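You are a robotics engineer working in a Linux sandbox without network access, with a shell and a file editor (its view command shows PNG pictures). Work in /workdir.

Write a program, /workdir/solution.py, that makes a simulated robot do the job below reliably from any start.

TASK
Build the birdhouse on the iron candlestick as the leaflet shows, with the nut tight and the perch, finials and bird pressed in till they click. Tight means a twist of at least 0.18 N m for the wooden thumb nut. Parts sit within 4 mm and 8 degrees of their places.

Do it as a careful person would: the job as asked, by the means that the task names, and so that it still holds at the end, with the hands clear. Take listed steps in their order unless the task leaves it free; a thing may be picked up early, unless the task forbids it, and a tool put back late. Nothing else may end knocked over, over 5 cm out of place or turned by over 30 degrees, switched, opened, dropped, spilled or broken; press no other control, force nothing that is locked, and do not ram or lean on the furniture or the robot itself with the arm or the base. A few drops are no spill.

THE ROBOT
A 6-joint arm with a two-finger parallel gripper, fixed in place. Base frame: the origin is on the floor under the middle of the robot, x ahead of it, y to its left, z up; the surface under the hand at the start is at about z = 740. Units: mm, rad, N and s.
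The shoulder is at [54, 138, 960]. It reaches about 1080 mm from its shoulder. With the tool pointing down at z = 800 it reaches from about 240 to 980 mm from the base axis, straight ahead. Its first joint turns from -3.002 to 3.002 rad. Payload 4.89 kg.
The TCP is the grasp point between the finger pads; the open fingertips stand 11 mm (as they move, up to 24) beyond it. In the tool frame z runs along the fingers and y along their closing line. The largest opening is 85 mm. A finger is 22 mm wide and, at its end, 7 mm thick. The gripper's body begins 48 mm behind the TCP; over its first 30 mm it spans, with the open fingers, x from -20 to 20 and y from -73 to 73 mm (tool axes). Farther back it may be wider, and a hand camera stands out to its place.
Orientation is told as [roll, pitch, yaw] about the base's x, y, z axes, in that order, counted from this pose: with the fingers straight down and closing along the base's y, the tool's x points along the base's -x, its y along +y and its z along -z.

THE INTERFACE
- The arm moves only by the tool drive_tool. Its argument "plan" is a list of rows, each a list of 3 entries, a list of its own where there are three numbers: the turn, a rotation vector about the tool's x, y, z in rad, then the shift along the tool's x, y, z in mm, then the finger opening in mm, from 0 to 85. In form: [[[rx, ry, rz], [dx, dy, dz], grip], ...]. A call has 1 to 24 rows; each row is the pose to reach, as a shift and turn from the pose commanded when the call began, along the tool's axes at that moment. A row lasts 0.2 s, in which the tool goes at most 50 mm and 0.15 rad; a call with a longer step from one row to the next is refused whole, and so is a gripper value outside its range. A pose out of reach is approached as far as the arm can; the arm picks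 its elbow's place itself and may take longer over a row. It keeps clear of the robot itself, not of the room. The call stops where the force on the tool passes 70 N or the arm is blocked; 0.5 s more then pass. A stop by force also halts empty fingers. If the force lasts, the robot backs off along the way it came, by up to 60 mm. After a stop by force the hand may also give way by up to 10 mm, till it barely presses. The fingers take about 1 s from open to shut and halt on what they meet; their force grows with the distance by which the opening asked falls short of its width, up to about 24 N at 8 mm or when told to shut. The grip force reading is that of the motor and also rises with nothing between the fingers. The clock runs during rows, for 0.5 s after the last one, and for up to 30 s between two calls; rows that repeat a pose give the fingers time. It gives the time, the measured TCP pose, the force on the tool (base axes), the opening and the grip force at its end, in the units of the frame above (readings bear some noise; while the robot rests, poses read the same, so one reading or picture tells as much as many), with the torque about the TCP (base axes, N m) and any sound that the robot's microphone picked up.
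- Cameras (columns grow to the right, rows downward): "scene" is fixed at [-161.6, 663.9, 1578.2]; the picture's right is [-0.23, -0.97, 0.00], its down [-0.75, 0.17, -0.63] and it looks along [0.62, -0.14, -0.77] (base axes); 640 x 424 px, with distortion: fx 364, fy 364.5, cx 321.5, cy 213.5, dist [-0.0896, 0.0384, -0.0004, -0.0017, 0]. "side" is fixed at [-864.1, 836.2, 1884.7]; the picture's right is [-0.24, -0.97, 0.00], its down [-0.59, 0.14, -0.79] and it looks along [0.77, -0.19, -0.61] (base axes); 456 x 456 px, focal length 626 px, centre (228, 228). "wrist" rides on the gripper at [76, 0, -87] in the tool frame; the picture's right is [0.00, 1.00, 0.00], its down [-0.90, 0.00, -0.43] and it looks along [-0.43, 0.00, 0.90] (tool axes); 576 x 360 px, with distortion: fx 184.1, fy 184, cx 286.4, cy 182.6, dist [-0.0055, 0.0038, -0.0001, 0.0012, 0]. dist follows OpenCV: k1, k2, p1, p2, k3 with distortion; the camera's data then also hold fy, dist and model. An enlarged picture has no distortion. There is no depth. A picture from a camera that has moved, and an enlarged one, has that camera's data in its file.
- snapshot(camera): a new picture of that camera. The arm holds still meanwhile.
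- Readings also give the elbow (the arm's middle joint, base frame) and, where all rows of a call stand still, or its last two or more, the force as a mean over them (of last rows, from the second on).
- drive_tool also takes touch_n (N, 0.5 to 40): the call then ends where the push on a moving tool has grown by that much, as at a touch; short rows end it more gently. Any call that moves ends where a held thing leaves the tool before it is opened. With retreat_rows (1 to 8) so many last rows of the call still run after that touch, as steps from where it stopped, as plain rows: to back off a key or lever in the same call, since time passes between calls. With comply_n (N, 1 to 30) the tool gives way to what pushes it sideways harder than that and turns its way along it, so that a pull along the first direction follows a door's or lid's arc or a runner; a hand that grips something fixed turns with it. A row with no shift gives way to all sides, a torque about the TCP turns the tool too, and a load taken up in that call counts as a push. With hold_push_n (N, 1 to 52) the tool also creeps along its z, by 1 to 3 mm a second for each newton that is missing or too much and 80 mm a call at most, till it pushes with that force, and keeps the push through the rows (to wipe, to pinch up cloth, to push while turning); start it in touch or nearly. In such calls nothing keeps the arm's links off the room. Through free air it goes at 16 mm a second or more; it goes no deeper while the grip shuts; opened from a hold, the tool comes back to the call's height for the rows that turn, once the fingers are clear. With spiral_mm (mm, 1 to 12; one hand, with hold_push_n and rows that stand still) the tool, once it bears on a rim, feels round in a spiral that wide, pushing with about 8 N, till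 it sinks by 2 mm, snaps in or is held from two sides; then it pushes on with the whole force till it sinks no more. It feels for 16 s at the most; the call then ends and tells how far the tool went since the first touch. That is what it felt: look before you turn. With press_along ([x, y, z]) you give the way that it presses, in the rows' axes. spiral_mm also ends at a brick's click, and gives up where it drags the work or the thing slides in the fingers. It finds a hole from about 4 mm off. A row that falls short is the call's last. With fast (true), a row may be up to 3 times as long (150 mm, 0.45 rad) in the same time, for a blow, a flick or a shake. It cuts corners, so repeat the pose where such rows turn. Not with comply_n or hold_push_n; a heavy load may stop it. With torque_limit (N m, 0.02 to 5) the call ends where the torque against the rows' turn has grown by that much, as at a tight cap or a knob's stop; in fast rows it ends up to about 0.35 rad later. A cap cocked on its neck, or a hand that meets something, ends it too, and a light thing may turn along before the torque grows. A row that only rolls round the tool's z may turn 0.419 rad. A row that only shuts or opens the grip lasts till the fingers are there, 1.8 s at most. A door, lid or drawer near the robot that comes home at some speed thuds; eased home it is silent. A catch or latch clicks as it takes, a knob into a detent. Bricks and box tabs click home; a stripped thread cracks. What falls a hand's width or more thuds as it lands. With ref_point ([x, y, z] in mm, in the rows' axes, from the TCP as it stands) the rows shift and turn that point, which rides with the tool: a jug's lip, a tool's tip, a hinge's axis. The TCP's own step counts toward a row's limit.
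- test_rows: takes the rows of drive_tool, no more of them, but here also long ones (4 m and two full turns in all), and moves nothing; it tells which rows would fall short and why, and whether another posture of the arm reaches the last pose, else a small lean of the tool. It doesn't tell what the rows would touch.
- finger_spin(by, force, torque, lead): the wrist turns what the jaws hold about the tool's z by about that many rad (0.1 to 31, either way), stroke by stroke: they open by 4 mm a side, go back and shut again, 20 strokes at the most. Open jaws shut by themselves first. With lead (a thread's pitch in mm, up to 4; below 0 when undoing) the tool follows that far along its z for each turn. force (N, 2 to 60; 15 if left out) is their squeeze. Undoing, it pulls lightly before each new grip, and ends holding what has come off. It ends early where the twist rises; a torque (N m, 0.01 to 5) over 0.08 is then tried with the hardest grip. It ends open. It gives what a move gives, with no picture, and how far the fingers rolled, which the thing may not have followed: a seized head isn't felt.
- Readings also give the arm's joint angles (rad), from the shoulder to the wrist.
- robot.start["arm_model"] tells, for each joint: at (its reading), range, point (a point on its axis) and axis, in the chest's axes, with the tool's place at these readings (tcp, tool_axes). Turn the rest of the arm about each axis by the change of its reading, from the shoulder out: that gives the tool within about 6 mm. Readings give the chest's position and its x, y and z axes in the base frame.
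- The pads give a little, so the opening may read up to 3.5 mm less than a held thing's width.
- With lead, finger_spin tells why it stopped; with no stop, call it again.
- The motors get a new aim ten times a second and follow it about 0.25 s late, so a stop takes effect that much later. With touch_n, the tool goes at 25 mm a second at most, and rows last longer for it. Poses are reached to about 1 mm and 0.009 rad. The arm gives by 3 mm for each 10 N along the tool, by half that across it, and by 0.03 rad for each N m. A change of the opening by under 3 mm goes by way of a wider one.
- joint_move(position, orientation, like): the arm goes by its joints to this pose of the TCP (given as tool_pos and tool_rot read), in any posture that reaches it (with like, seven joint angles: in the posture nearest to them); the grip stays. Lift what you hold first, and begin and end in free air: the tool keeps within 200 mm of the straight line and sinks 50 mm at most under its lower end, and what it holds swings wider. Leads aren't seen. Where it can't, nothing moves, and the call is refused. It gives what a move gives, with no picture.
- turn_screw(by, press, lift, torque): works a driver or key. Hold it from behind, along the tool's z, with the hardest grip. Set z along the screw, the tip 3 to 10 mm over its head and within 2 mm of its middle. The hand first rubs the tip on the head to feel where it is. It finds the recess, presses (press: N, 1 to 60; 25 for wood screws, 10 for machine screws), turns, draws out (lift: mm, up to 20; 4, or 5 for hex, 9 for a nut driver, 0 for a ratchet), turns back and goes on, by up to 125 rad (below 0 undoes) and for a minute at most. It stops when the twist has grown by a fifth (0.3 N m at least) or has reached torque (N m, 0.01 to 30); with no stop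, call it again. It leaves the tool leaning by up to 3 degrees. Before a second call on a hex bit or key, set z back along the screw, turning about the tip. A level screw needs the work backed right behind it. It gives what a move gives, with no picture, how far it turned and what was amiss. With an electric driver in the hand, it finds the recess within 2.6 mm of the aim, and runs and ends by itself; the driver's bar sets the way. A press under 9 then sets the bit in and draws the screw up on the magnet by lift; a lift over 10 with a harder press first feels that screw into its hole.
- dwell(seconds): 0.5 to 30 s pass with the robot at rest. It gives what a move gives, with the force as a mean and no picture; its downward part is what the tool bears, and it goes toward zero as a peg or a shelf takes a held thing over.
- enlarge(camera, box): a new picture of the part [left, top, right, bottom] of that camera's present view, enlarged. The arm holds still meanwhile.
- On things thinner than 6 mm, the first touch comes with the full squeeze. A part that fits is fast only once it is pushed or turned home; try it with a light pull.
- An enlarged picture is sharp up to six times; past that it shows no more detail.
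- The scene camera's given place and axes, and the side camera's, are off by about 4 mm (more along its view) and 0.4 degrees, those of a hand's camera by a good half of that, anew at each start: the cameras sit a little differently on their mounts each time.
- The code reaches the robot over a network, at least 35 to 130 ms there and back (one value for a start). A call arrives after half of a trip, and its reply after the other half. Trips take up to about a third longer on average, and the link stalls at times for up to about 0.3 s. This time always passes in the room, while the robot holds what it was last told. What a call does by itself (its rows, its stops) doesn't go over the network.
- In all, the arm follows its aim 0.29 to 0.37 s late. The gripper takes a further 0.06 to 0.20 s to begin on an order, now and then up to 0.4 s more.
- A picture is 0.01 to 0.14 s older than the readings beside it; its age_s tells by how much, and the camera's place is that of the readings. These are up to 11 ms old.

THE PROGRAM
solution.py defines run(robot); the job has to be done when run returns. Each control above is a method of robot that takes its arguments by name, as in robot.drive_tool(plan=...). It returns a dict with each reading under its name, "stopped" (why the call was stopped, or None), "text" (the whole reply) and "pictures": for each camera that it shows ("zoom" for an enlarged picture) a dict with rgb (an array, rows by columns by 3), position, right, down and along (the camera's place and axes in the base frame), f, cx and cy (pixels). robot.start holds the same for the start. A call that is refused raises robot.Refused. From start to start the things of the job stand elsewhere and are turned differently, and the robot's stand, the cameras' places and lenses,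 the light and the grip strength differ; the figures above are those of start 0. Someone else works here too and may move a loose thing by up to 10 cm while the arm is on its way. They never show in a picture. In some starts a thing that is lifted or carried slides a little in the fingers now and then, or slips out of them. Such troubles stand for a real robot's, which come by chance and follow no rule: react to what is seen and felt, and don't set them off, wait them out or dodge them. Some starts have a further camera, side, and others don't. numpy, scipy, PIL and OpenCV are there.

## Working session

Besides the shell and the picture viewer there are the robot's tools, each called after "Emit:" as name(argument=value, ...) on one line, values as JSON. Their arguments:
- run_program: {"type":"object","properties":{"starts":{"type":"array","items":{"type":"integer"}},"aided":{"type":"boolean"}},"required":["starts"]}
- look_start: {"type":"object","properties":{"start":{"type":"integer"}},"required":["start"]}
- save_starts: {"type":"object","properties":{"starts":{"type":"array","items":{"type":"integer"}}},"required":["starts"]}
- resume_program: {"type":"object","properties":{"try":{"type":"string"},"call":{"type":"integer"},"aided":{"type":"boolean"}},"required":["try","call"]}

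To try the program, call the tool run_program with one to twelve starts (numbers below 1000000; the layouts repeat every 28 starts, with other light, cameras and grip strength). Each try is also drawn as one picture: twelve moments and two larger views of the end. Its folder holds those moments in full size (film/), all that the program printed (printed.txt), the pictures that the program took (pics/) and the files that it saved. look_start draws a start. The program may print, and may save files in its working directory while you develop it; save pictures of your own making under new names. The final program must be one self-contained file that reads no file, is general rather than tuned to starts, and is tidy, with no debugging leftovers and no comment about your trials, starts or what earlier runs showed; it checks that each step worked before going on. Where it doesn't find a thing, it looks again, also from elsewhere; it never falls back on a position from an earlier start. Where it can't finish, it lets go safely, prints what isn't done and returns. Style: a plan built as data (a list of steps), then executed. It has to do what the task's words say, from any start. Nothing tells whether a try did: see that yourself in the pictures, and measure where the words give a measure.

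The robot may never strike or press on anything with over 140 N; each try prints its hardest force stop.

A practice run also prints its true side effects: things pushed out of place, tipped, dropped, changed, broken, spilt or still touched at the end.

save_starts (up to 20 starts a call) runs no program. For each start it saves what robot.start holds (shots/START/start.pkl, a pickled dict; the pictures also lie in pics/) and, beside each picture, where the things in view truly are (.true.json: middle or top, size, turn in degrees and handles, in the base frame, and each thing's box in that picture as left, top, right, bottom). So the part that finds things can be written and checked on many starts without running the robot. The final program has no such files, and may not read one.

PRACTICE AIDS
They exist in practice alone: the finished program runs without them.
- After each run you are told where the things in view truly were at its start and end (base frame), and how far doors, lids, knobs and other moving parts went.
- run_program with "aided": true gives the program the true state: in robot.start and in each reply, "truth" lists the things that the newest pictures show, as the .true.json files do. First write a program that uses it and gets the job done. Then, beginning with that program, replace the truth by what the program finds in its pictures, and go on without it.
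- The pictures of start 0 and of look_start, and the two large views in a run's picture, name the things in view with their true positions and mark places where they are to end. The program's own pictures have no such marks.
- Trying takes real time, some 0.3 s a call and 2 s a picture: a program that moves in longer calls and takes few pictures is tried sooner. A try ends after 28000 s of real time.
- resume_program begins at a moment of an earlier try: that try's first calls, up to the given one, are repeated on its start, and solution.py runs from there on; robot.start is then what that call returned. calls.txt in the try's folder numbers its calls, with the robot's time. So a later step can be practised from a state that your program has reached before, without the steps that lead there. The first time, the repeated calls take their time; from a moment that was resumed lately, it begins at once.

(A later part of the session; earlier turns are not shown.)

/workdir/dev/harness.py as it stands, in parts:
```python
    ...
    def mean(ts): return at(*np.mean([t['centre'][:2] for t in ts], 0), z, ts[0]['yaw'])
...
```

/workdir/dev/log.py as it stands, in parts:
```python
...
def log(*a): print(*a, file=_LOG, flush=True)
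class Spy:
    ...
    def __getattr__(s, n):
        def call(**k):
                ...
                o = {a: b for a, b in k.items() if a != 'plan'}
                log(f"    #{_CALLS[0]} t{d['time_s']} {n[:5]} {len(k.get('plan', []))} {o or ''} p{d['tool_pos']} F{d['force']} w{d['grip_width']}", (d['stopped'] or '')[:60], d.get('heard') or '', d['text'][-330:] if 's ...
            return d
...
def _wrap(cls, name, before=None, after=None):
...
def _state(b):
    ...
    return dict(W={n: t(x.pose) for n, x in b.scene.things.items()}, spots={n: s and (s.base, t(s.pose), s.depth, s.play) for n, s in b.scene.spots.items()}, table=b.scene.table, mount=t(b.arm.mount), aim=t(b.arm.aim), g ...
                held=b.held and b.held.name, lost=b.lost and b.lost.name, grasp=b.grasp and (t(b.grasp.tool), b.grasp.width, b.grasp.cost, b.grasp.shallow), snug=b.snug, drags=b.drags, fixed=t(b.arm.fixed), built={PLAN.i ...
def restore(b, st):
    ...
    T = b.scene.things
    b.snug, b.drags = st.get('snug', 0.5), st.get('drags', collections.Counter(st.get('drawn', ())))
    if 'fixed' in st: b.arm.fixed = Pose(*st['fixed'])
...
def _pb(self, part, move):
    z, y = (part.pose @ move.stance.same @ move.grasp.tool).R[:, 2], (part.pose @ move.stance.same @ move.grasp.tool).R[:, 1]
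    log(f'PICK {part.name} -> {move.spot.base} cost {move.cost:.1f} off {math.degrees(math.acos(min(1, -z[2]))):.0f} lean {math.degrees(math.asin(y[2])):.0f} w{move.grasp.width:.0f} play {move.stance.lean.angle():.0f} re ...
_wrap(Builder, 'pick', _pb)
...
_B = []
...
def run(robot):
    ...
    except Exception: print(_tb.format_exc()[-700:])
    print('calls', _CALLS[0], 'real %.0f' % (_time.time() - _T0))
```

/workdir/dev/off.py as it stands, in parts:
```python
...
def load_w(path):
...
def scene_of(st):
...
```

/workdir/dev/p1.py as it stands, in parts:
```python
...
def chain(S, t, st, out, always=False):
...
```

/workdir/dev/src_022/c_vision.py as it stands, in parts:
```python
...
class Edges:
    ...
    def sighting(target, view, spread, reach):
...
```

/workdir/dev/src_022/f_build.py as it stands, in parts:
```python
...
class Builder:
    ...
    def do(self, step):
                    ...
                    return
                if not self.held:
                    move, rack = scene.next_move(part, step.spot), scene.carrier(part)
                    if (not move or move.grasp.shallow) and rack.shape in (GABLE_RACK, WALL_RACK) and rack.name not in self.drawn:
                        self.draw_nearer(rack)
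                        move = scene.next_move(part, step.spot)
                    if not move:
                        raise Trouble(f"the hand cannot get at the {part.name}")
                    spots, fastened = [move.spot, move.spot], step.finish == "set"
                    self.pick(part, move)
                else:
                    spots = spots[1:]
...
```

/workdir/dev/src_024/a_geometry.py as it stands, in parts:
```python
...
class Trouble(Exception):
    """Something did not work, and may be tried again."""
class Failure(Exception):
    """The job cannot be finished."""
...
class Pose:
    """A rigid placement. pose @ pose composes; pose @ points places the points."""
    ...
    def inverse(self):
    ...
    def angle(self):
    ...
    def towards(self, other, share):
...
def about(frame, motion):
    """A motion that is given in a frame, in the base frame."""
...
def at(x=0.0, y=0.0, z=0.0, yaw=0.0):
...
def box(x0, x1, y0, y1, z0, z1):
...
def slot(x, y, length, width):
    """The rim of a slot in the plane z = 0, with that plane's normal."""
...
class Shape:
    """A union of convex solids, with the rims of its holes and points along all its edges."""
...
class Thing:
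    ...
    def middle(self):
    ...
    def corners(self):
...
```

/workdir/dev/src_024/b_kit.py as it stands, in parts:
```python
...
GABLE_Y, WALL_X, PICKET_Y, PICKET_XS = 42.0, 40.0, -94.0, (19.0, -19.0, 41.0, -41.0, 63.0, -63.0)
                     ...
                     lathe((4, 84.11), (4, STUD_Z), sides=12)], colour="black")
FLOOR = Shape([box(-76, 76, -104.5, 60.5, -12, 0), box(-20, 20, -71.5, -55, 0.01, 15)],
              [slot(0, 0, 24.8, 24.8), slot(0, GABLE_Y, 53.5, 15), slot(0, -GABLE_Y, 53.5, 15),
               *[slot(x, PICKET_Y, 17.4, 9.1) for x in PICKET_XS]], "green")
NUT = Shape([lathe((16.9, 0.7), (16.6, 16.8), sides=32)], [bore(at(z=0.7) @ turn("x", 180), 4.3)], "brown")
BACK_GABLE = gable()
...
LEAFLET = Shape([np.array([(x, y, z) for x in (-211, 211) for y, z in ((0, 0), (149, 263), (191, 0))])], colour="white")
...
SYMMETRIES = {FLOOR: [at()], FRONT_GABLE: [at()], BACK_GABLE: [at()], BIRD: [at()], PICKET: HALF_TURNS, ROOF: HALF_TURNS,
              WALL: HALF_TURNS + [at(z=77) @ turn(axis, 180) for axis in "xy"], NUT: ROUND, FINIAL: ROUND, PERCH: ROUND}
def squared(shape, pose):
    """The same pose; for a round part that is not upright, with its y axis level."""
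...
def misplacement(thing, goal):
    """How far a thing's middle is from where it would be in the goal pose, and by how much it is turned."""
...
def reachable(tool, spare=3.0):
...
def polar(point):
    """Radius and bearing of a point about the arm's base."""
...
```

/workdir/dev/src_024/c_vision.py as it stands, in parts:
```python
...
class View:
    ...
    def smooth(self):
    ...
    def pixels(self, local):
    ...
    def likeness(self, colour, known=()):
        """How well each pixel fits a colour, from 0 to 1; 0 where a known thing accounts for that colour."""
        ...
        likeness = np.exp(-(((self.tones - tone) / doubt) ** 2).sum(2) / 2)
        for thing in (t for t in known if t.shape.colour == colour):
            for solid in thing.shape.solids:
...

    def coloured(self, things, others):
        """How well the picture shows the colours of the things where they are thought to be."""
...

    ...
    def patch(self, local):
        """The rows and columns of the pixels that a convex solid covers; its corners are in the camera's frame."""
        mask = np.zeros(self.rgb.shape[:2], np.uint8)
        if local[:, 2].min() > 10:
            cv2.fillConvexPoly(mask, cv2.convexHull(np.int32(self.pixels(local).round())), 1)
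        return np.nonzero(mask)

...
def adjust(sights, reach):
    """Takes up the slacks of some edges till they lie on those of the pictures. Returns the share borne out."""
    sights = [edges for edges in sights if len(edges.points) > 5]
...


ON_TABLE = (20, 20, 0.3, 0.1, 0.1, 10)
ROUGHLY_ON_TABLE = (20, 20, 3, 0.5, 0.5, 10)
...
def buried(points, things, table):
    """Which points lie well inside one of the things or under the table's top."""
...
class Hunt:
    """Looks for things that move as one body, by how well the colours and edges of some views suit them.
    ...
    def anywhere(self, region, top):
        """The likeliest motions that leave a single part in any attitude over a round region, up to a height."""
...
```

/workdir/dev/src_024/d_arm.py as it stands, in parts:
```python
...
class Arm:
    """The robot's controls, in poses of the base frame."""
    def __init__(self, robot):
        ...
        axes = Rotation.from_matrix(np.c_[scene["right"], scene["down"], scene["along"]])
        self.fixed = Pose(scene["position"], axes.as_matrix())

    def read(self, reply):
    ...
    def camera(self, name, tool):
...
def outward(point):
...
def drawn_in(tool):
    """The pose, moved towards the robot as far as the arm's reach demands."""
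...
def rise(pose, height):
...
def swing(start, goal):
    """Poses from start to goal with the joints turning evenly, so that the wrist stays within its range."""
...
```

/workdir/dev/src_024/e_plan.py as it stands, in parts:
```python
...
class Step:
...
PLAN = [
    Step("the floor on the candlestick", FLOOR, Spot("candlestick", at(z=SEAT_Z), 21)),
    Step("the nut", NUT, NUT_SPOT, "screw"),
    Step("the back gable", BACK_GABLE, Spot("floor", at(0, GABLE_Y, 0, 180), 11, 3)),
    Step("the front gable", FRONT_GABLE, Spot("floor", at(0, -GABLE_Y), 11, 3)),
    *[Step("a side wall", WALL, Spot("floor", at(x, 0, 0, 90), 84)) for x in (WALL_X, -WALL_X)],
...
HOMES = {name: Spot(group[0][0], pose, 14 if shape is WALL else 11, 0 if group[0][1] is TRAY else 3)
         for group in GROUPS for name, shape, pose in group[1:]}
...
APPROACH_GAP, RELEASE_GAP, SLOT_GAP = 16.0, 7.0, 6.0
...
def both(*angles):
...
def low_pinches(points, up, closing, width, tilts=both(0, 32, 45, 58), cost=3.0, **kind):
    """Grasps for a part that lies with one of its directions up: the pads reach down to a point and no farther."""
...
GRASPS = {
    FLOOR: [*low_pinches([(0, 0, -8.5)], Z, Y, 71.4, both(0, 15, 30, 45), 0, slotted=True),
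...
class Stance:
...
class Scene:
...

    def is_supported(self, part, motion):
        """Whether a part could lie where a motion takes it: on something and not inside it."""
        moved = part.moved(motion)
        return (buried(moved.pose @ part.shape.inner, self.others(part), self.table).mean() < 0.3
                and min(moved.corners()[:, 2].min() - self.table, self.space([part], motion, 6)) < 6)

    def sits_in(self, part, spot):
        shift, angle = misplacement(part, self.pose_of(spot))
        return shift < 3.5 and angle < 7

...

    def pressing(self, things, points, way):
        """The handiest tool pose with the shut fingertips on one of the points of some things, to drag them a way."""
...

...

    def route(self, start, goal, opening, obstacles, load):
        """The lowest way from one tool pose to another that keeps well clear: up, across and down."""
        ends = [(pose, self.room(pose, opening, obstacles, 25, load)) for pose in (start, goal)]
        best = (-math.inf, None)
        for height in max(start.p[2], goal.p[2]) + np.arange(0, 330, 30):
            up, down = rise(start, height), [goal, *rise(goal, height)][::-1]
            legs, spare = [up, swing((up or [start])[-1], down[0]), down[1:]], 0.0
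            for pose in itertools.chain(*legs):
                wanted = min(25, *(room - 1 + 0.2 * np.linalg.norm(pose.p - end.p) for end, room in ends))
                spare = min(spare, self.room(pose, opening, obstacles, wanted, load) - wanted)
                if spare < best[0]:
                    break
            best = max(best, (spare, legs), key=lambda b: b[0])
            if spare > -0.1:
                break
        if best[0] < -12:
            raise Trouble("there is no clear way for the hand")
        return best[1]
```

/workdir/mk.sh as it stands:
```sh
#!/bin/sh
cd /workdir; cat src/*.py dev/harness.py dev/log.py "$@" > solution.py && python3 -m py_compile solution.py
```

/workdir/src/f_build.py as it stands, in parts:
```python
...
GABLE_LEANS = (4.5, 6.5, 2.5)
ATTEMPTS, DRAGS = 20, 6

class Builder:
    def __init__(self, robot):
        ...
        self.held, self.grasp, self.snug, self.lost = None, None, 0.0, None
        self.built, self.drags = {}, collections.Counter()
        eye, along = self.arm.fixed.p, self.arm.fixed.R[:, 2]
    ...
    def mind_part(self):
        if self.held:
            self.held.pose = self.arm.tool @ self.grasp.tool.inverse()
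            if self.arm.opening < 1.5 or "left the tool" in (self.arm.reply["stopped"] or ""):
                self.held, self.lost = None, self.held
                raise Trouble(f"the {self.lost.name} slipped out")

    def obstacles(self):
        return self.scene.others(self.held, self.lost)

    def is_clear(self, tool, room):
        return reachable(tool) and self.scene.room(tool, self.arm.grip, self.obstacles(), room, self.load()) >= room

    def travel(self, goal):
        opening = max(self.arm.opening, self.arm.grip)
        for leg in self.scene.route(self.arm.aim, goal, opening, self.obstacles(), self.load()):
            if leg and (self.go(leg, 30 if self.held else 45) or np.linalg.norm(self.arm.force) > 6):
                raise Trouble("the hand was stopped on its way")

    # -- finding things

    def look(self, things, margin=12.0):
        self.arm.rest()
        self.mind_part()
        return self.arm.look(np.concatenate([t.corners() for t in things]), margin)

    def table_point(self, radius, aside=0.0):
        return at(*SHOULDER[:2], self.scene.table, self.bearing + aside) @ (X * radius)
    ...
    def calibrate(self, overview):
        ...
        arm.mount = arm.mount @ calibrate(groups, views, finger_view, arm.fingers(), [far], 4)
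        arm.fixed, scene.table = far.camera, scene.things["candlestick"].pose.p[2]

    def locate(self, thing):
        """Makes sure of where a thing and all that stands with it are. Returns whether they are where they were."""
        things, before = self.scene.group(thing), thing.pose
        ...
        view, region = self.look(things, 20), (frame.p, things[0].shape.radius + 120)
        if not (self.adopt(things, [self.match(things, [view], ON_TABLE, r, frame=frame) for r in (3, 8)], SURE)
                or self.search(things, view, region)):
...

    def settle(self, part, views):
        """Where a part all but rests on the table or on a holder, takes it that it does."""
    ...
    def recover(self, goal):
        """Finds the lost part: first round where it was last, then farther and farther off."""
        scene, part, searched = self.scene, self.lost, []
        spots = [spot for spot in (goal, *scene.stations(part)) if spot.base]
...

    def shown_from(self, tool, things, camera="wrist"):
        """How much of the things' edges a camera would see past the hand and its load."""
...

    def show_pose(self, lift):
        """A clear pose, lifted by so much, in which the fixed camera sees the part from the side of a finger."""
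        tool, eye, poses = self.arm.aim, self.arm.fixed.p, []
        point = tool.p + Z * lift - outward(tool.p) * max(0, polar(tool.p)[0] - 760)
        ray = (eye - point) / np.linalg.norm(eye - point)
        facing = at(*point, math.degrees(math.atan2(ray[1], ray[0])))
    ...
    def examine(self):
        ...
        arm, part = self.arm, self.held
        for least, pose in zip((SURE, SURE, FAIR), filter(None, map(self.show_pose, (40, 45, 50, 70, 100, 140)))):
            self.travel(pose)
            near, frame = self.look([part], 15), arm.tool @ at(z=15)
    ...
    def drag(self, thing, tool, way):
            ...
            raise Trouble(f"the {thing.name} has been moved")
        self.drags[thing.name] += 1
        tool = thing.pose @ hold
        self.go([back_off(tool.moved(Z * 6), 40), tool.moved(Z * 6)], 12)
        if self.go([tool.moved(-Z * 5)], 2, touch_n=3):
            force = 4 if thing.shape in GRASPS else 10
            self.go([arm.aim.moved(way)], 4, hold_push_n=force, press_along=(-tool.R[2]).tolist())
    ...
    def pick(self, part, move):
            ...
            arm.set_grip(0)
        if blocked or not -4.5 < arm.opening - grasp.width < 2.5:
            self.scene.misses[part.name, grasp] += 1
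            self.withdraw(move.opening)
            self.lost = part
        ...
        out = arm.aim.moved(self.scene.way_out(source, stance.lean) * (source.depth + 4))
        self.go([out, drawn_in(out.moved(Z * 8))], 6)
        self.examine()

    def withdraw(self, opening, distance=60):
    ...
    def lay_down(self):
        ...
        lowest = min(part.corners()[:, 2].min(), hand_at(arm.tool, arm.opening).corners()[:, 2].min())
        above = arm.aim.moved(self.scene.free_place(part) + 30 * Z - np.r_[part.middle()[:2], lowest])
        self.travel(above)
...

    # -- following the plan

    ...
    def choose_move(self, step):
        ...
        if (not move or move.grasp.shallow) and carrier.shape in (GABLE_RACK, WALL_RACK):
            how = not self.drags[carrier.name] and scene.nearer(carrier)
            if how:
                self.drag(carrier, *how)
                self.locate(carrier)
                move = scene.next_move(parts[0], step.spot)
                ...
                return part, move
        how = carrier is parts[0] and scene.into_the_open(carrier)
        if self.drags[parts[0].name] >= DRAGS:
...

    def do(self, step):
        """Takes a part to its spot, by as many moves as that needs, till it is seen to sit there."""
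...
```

View /workdir/pics/m.png

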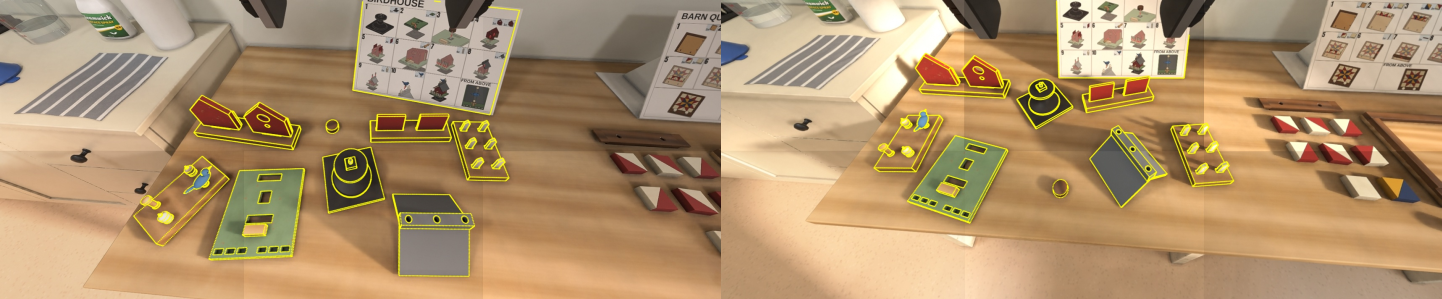

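```bash
cd /workdir && cat > /tmp/ed.py <<'EOF'
exec(open('dev/sub.py').read())
K,V,P,B='src/b_kit.py','src/c_vision.py','src/e_plan.py','src/f_build.py'
between(K,'FLOOR = Shape(','NUT = Shape(','''FLOOR_SLOTS = [slot(0, 0, 24.8, 24.8), slot(0, GABLE_Y, 53.5, 15), slot(0, -GABLE_Y, 53.5, 15),
               *[slot(x, PICKET_Y, 17.4, 9.1) for x in PICKET_XS]]
FLOOR = Shape([box(-76, 76, -104.5, 60.5, -12, 0), box(-20, 20, -71.5, -55, 0.01, 15)],
              FLOOR_SLOTS + [(loop - 12 * Z, -Z) for loop, _ in FLOOR_SLOTS[:3]], "green")
''')
between(V,'''        for thing in (t for t in known if t.shape.colour == colour):''','''    def coloured(''','''        if colour == "white":
            likeness[self.smooth.min(2) > 225] = 1
        for thing in (t for t in known if t.shape.colour == colour):
            for solid in thing.shape.solids:
                grown = solid + np.sign(solid - solid.mean(0)) * (6 if thing.shape is LEAFLET else 0)
                likeness[self.patch(self.camera.inverse() @ thing.pose @ grown)] = 0
        return likeness

''')
sub(V,'''        if local[:, 2].min() > 10:
            cv2.fillConvexPoly(mask, cv2.convexHull(np.int32(self.pixels(local).round())), 1)
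''','''        front, back = local[local[:, 2] > 10], local[local[:, 2] <= 10, None]
        if len(front):
            cuts = front + (back - front) * ((front[:, 2:] - 10) / (front[:, 2:] - back[..., 2:]))
            cv2.fillConvexPoly(mask, cv2.convexHull(np.int32(self.pixels(np.vstack([front, *cuts])).round())), 1)
''')
between(P,'''    def is_supported(''','''    def sits_in(''','''    def is_supported(self, part, motion):
        """Whether a part could lie where a motion takes it: on something and not inside it."""
        moved = part.moved(motion)
        height = moved.corners()[:, 2].min() - self.table
        return (height > -5 and buried(moved.pose @ part.shape.inner, self.others(part), self.table).mean() < 0.3
                and min(height, self.space([part], motion, 6)) < 6)

''')
sub(P,'''    def pressing(self, things''','''    def rough_move(self, part):
        """A move that takes hold of a loose part anyhow, only to lay it down where there is more room."""
        centre, points, grasps = part.pose @ part.shape.centre, part.pose @ part.shape.points, []
        for yaw, aside in itertools.product(range(0, 180, 12), both(0, 4, 8)):
            frame = at(*centre, yaw) @ at(aside)
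            band = frame.inverse() @ points
            band = band[abs(band[:, 0]) < 11]
            low, high = band[:, 1].min(), band[:, 1].max()
            left, right = (band[abs(band[:, 1] - side) < 1, 0] for side in (low, high))
            skew = max(0, left.min() - right.max(), right.min() - left.max()) / (high - low)
            if high - low < 78 and skew < 0.6:
                tips = frame @ [(0, (low + high) / 2, band[:, 2].min() + up) for up in (2.5, 4)]
                grasps += low_pinches(tips, Z, frame.R[:, 1], high - low, cost=8 * skew + abs(aside) / 4)
        costs = [grasp.cost + posture_cost(grasp.tool) for grasp in grasps]
        for gap, grasp in itertools.product((14, 6), [grasps[i] for i in np.argsort(costs) if costs[i] < math.inf]):
            if self.crowding(part, Z * 12, grasp.tool, grasp.width, grasp.opening(gap), 1) < math.inf:
                grasp = replace(grasp, tool=part.pose.inverse() @ grasp.tool)
                return Move(0, grasp, grasp.opening(gap), Stance(0, Pose(), Pose()))
        return None

    def pressing(self, things''')
s=open(P).read(); s=s[:s.index('    def route(self, start')]+'''    def route(self, start, goal, opening, obstacles, load):
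        """The lowest way from one tool pose to another that keeps well clear: aside if need be, up, across and down."""
        ends = [(pose, self.room(pose, opening, obstacles, 25, load)) for pose in (start, goal)]
        scant = min(3, *(room for _, room in ends)) - 1.5

        def spare(poses, worst=-12.0):
            """By how much the poses fall short of the room that is wanted, which grows away from the ends."""
            least = 0.0
            for pose in itertools.takewhile(lambda _: least > worst, poses):
                wanted = min(25, *(room - 1 + 0.2 * np.linalg.norm(pose.p - end.p) for end, room in ends))
                room = self.room(pose, opening, obstacles, wanted, load)
                least = min(least, room - wanted if room > scant else -math.inf)
            return least

        def sidestep(end):
            ways = [[end], *([end.moved(at(yaw=yaw) @ X * length * share) for share in (0, 0.3, 0.6, 1)]
                             for length in (25, 50, 90) for yaw in range(0, 360, 45))]
            return max((way for way in ways if way == [end] or reachable(way[-1])),
                       key=lambda way: min(-3, spare(way + rise(way[-1], end.p[2] + 200))))

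        best = (-12.0, None)
        for leave in (lambda end: [end]), sidestep:
            out, back = leave(start), leave(goal)
            for height in max(start.p[2], goal.p[2]) + np.arange(0, 330, 30):
                up, down = out + rise(out[-1], height), (back + rise(back[-1], height))[::-1]
                legs = [up[1:], swing(up[-1], down[0]), down[1:]]
                best = max(best, (spare(itertools.chain(*legs), best[0]), legs), key=lambda b: b[0])
                if best[0] > -0.1:
                    break
            if best[0] > -6:
                break
        if not best[1]:
            raise Trouble("there is no clear way for the hand")
        return best[1]


'''; open(P,'w').write(s)
between(B,'''    def travel(self, goal):''','''    # -- finding things''','''    def travel(self, goal):
        """Takes the hand to a pose. A part is carried low for as much of the way as is clear."""
        arm, low = self.arm, []
        if self.held and goal.p[2] > arm.aim.p[2] + 60:
            low = swing(arm.aim, goal.moved(Z * (arm.aim.p[2] - goal.p[2])))
            low = list(itertools.takewhile(lambda pose: self.is_clear(pose, 15), low))
            while low and not self.is_clear(low[-1], 35):
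                low.pop()
        start, opening = low[-1] if low else arm.aim, max(arm.opening, arm.grip)
        for leg in (low, *self.scene.route(start, goal, opening, self.obstacles(), self.load())):
            if leg and (self.go(leg, 30 if self.held else 45) or np.linalg.norm(arm.force) > 6):
                raise Trouble("the hand was stopped on its way")

''')
sub(B,'''        arm.fixed, scene.table = far.camera, scene.things["candlestick"].pose.p[2]
''','''        arm.fixed, scene.table = far.camera, scene.things["candlestick"].pose.p[2]
        leaflet = [scene.things["leaflet"]]
        self.adopt(leaflet, [self.match(leaflet, [overview], ROUGHLY_ON_TABLE, reach) for reach in (4, 9)], FAINT)
''')
between(B,'''        if not (self.adopt(things, [self.match(things, [view], ON_TABLE, r, frame=frame)''','''    def settle(self, part, views):''','''        loose = things == [thing] and thing.shape in GRASPS
        matches = [self.match(things, [view], ON_TABLE, reach, frame=frame) for reach in (3, 8)]
        if (self.adopt(things, [m for m in matches if math.dist(m[1] @ frame.p, frame.p) < 3])
                or self.adopt(things, matches, SURE) or self.search(things, view, region, least=SURE if loose else FAIR)):
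            return misplacement(thing, before)[0] < 12
        if loose or not any(self.search(things, view, region) for view in self.scans(*region)):
            self.lost = thing if loose else self.lost
            raise Trouble(f"the {things[0].name} is not to be found")
        return False

    def sightings(self, part, views, region, spots):
        """Where a loose part may be, in the spots or in any attitude over a region: (how likely, motion), best first."""
        scene, found = self.scene, []
        top = part.shape.radius + max([scene.table] + [t.corners()[:, 2].max() for t in scene.others(part)
                                                       if math.dist(t.middle()[:2], region[0][:2]) < region[1] + 80])
        trials = [Pose(), *[scene.pose_of(spot) @ part.pose.inverse() for spot in spots],
                  *Hunt([part], views, scene.others(part), scene.table).anywhere(region, top)]
        for trial in trials:
            score, motion = self.match([part], views, (5, 5, 5, 10, 10, 10), 4, trial, Pose(part.middle()))
            if score > FAINT and scene.is_supported(part, motion):
                found.append((score + 0.12 * any(scene.sits_in(part.moved(motion), spot) for spot in spots), motion))
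        return sorted(found, key=lambda sighting: -sighting[0])

    def pin_down(self, part, spots, least):
        """Makes sure from close by of how a loose part lies, and of the things round it. Returns how well it fits."""
        scene, region = self.scene, (part.middle(), part.shape.radius + 25)
        views = list(itertools.islice(self.scans(*region), 4))
        found = self.sightings(part, views, region, spots) if views else []
        if self.adopt([part], found, least):
            upright = max((part.pose @ same for same in SYMMETRIES[part.shape]), key=lambda pose: pose.R[2, 2])
            part.pose, self.lost = squared(part.shape, upright), None
            self.settle(part, views)
            for carrier in {scene.carrier(t) for t in scene.others(part) if t.gap(part, 30) < 30}:
                things = scene.group(carrier)
                self.adopt(things, [self.match(things, views, (3, 3, 0.3, 0.1, 0.1, 2), r) for r in (3, 8)], SURE)
            scene.spots[part.name] = scene.spot_of(part, spots)
        return found[0][0] if found else 0.0

''')
between(B,'''        scene, part, searched = self.scene, self.lost, []''','''    def shown_from(''','''        scene, part, last, searched, doubtful = self.scene, self.lost, self.lost.pose, [], []
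        spots = [spot for spot in (goal, *scene.stations(part)) if spot.base]
        scene.spots[part.name], self.arm.grip = None, 85

        def found_in(views, region):
            part.pose = last
            for score, motion in self.sightings(part, views, region, spots)[:12]:
                part.pose = motion @ last
                if score > FAIR and all(math.dist(part.middle(), t.middle()) > part.shape.radius for _, t in doubtful):
                    doubtful.append((self.pin_down(part, spots, SURE), part.moved(Pose())))
                    if not self.lost:
                        return True
            return False

        for place in sorted([part.middle()[:2], *scene.area], key=lambda p: math.dist(p, part.middle()[:2])):
            if all(math.dist(place, other) > 130 for other in searched):
                searched.append(place)
                region, views = (np.r_[place, scene.table + 30], 190), []
                for view in self.scans(*region):
                    views.append(view)
                    if len(views) % 3 == 0 and found_in(views, region):
                        return
        score, likeliest = max(doubtful, key=lambda d: d[0], default=(0, part))
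        part.pose = likeliest.pose
        if score < FAIR or self.pin_down(part, spots, FAIR) < FAIR:
            raise Failure(f"the {part.name} is lost")

''')
sub(B,'''    def show_pose(self, lift):
        """A clear pose, lifted by so much, in which the fixed camera sees the part from the side of a finger."""
        tool, eye, poses = self.arm.aim, self.arm.fixed.p, []
        point = tool.p + Z * lift - outward(tool.p) * max(0, polar(tool.p)[0] - 760)
''','''    def show_pose(self, lift, within):
        """A clear pose in which the fixed camera sees the part from the side of a finger.

        It is lifted by so much, and within that distance of the middle of the kit.
        """
        tool, eye, poses = self.arm.aim, self.arm.fixed.p, []
        inward = np.r_[self.scene.area.mean(0) - tool.p[:2], 0]
        point = tool.p + Z * lift + inward * max(0, 1 - within / np.linalg.norm(inward))
        point -= outward(point) * max(0, polar(point)[0] - 760)
''','''        for least, pose in zip((SURE, SURE, FAIR), filter(None, map(self.show_pose, (40, 45, 50, 70, 100, 140)))):
''','''        poses = (self.show_pose(lift, within) for lift in (40, 50, 70, 100, 140) for within in (240, 500))
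        for least, pose in zip((SURE, SURE, FAIR), filter(None, poses)):
''','''        self.go([back_off(tool.moved(Z * 6), 40), tool.moved(Z * 6)], 12)
        if self.go([tool.moved(-Z * 5)], 2, touch_n=3):
''','''        self.go([back_off(tool.moved(Z * 6), 40), back_off(tool.moved(Z * 6), 20)], 12)
        if not self.go([tool.moved(Z * 6)], 5, touch_n=4) and self.go([tool.moved(-Z * 5)], 2, touch_n=3):
''','''        if blocked or not -4.5 < arm.opening - grasp.width < 2.5:
''','''        if blocked or not (-4.5 < arm.opening - grasp.width < 2.5 if move.spot else arm.opening > 3):
''','''        self.go([out, drawn_in(out.moved(Z * 8))], 6)
        self.examine()
''','''        self.go([out, drawn_in(out.moved(Z * 8))], 6)
''')
between(B,'''        above = arm.aim.moved(self.scene.free_place(part)''','''    # -- following the plan''','''        shift = self.scene.free_place(part) + 30 * Z - np.r_[part.middle()[:2], lowest]
        poses = [(about(Pose(part.middle()), at(yaw=yaw)) @ arm.aim).moved(shift) for yaw in range(0, 360, 30)]
        above = min(poses, key=lambda pose: posture_cost(pose) + (arm.aim.inverse() @ pose).angle() / 200
                    - self.scene.room(pose.moved(-25 * Z), arm.opening + 16, self.obstacles(), 5, self.load()))
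        self.travel(above)
        self.go([above.moved(-50 * Z)], 3, touch_n=4)
        self.lost = part
        self.withdraw(min(85, arm.opening + APPROACH_GAP))

    def check(self, part, spot):
        """Looks whether the part sits in its spot."""
        part.pose = self.scene.pose_of(spot)
        spread, view = (0.7, 0.7, 3, 0.1, 0.1, 0.1) if part.shape is NUT else (2, 2, 1, 3, 2, 2), self.look([part])
        seen = self.adopt([part], [self.match([part], [view], spread, reach) for reach in (3, 7)])
        return seen and self.scene.sits_in(part, spot)

''')
between(B,'''        how = carrier is parts[0] and scene.into_the_open(carrier)''','''    def do(self, step):''','''        part = parts[0]
        self.shifts[part.name] += 1
        if self.shifts[part.name] > SHIFTS:
            raise Failure(f"the hand cannot get at the {part.name}")
        move = carrier is part and not scene.misses[part.name] and scene.rough_move(part)
        if move:
            return part, move
        how = carrier is part and scene.into_the_open(part)
        if how:
            self.drag(part, *how)
        self.lost, scene.misses[part.name] = part, 0
        raise Trouble(f"the hand cannot get at the {part.name}")

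''')
sub(B,'''            how = not self.drags[carrier.name] and scene.nearer(carrier)
            if how:
                self.drag(carrier, *how)
''','''            how = not self.shifts[carrier.name] and scene.nearer(carrier)
            if how:
                self.drag(carrier, *how)
''','''        self.drags[thing.name] += 1
''','''        self.shifts[thing.name] += thing.shape not in GRASPS
''','self.built, self.drags =','self.built, self.shifts =','ATTEMPTS, DRAGS = 20, 6','ATTEMPTS, SHIFTS = 24, 6',
'''            self.scene.misses[part.name, grasp] += 1
''','''            self.scene.misses[(part.name, grasp) if move.spot else part.name] += 1
''','''                if self.held:
                    wanted = choices.pop(0)
                    self.examine()
                else:
                    (part, move), fastened = self.choose_move(step), False
                    wanted = [move.spot, step.spot]
                    choices = [wanted, []]
                    self.pick(part, move)
                spot, goal, out = self.line_up(wanted)
''','''                if not self.held:
                    (part, move), fastened = self.choose_move(step), False
                    choices = [[move.spot, step.spot], [move.spot, step.spot], []] if move.spot else []
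                    self.pick(part, move)
                if not choices:
                    continue
                wanted = choices.pop(0)
                self.examine()
                spot, goal, out = self.line_up(wanted)
''')
L='dev/log.py'
sub(L,'drags=b.drags','shifts=b.shifts',"b.snug, b.drags = st.get('snug', 0.5), st.get('drags', collections.Counter(st.get('drawn', ())))","b.snug, b.shifts = st.get('snug', 0.5), st.get('shifts', collections.Counter())",
"{move.spot.base} cost","{move.spot.base if move.spot else 'ROUGH'} cost")
EOF
python3 /tmp/ed.py && ./mk.sh && cat > dev/q24.py <<'EOF'
exec(open('dev/off.py').read())
# sightings on stored scans: run, first call, count
def builder(st):
    b=Builder.__new__(Builder); b.scene=scene_of(st); b.held=None; b.lost=b.scene.things[st['lost']]; return b
for arg in sys.argv[1:]:
    run,call,n=arg.split(':'); t0=_time.time()
    fs=[f for f in sorted(glob.glob(f'runs/{run}/w*.pkl')) if int(f[-8:-4])>=int(call)][:int(n)]
    L=[load_w(f) for f in fs]; b=builder(L[0][2]); part=b.lost; views=[l[0] for l in L]
    spots=[s for s in b.scene.stations(part) if s.base]
    region=(np.r_[part.middle()[:2],b.scene.table+30],190) if n!='4' else (part.middle(),part.shape.radius+25)
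    found=b.sightings(part,views,region,spots); out=[]
    for sc,m in found:
        t=part.moved(m)
        if all(math.dist(t.middle(),o[1])>8 or abs(t.pose.R[2]@o[2])<.9 or t.pose.R[2]@o[2]<0 for o in out): out.append((round(float(sc),2),t.middle().round(),t.pose.R[2].round(1)))
    print(arg,part.name,'t%.0f'%(_time.time()-t0),out[:4])
EOF
timeout 500 python3 -u dev/q24.py 024_start0:487:3 024_start0:499:4 024_start7:39:3 024_start7:50:4 024_start10:236:3 024_start10:247:4 024_start9:737:6 023_start3:125:3
```

```text
024_start0:487:3 picket 4 t9 [(0.71, array([767., 375., 766.]), array([-1. , -0.1,  0.2])), (0.48, array([755., 386., 773.]), array([0.1, 0. , 1. ])), (0.48, array([766., 370., 776.]), array([-0.8,  0.1, -0.6])), (0.46, array([765., 370., 777.]), array([-0.7, -0.1,  0.7]))]
024_start0:499:4 picket 4 t12 [(0.43, array([697., 606., 747.]), array([ 0.9, -0.3,  0.1])), (0.42, array([750., 530., 745.]), array([ 1. ,  0.2, -0. ])), (0.37, array([692., 611., 750.]), array([-0.9,  0.3,  0.1])), (0.35, array([732., 558., 745.]), array([-0.9, -0.4,  0. ]))]
024_start7:39:3 floor t10 [(0.71, array([365., 750., 753.]), array([-0., -0.,  1.]))]
024_start7:50:4 floor t12 [(0.68, array([365., 749., 754.]), array([0., 0., 1.])), (0.35, array([365., 750., 747.]), array([ 0. , -0.1, -1. ]))]
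024_start10:236:3 wall 2 t8 [(0.51, array([598., 663., 866.]), array([ 0. , -0.2,  1. ])), (0.5, array([593., 666., 871.]), array([1. , 0.3, 0. ])), (0.46, array([593., 666., 871.]), array([-1. , -0.3,  0. ])), (0.45, array([594., 666., 870.]), array([-1. ,  0.3, -0. ]))]
024_start10:247:4 wall 2 t11 [(0.53, array([600., 657., 868.]), array([ 1., -0., -0.])), (0.4, array([594., 663., 866.]), array([-0. , -0.2, -1. ])), (0.4, array([595., 663., 870.]), array([-1. ,  0.2, -0. ])), (0.35, array([596., 666., 850.]), array([1., 0., 0.]))]
024_start9:737:6 bird t17 []
023_start3:125:3 floor t9 [(0.81, array([353., 492., 751.]), array([-0. , -0.1, -1. ])), (0.78, array([354., 494., 765.]), array([ 0. , -0.1,  1. ])), (0.38, array([353., 495., 765.]), array([ 0.1, -0.1, -1. ]))]
```

```bash
cd /workdir && cat > dev/x3.py <<'EOF'


# ---- practice only: let parts go on purpose, to exercise the recovery
_ARMED = {}
_follow = Arm.follow
def _chaos(self, waypoints, stride=45.0, **options):
    b = _B[0]
    if not (b.held and 'left' in _ARMED) or options:
        return _follow(self, waypoints, stride, **options)
    poses = [self.aim]
    for goal in waypoints:
        start = poses[-1]; n = max(1, math.ceil(math.dist(start.p, goal.p) / stride))
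        poses += [start.towards(goal, (k + 1) / n) for k in range(n)]
    run_ = np.cumsum([math.dist(a.p, c.p) for a, c in zip(poses, poses[1:])])
    if run_[-1] < _ARMED['left']:
        _ARMED['left'] -= run_[-1]
        return _follow(self, waypoints, stride)
    k = int(np.searchsorted(run_, _ARMED.pop('left')))
    if k: _follow(self, poses[1:k + 1], stride)
    self.grip = min(85, self.opening + (6 if b.grasp.slotted else 12))
    _follow(self, poses[k + 1:k + 3] + [poses[min(k + 2, len(poses) - 1)]] * 2, stride)
    t = f'LET GO {b.held.name} at {(self.tool.p - Z * 740).round()}'; log(t); print(f'#{_CALLS[0]}', t)
    self.reply = dict(self.reply, stopped='the held thing left the tool')
    return 'left'
Arm.follow = _chaos
_wrap(Builder, 'set', lambda *a: _ARMED.clear()); _wrap(Builder, 'screw', lambda *a: _ARMED.clear())
def run(robot):
    rng = np.random.default_rng(int(abs(np.sum(robot.start['pictures']['scene']['position'])) * 10) + SEED)
    b = Builder(Spy(robot)); failed = set()
    try:
        b.get_ready()
        for k, p in CHAOS:
            step = PLAN[k]
            if failed & {0} or (k in (4, 6, 13, 14, 16) and failed & {2, 3}) or (k > 13 and 13 in failed):
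                if k in (1, 13): continue
                step = Step('home', step.shape, replace(HOMES[b.parts_for(step)[0].name])); PLAN.append(step); p = 1
            _ARMED.clear(); t0 = _time.time(); dropped = rng.random() < p
            if dropped: _ARMED['left'] = rng.uniform(24, 60) if rng.random() < 0.45 or step.label == 'home' else rng.uniform(100, 480)
            try:
                b.do(step)
                if dropped: print(f'#{_CALLS[0]} DONE', k, 'real %.0f' % (_time.time() - t0))
            except (Trouble, Failure) as e:
                print(f'#{_CALLS[0]} FAILED', k, e); failed.add(k)
                if b.held: b.lay_down()
                b.built[step] = b.lost or b.parts_for(step)[0]; b.lost = None
        b.stand_clear()
    except Exception: print(_tb.format_exc()[-500:])
    print('calls', _CALLS[0], 'real %.0f' % (_time.time() - _T0))
SEED = 1
CHAOS = [(0, .25), (1, .3), (2, .4), (3, .4), (4, .7), (6, .6), (7, .6), (13, .3), (14, .7), (16, .7)]
EOF
./mk.sh dev/x3.py; rm -rf dev/src_025; cp -r src dev/src_025
```

```text
(no output)
```

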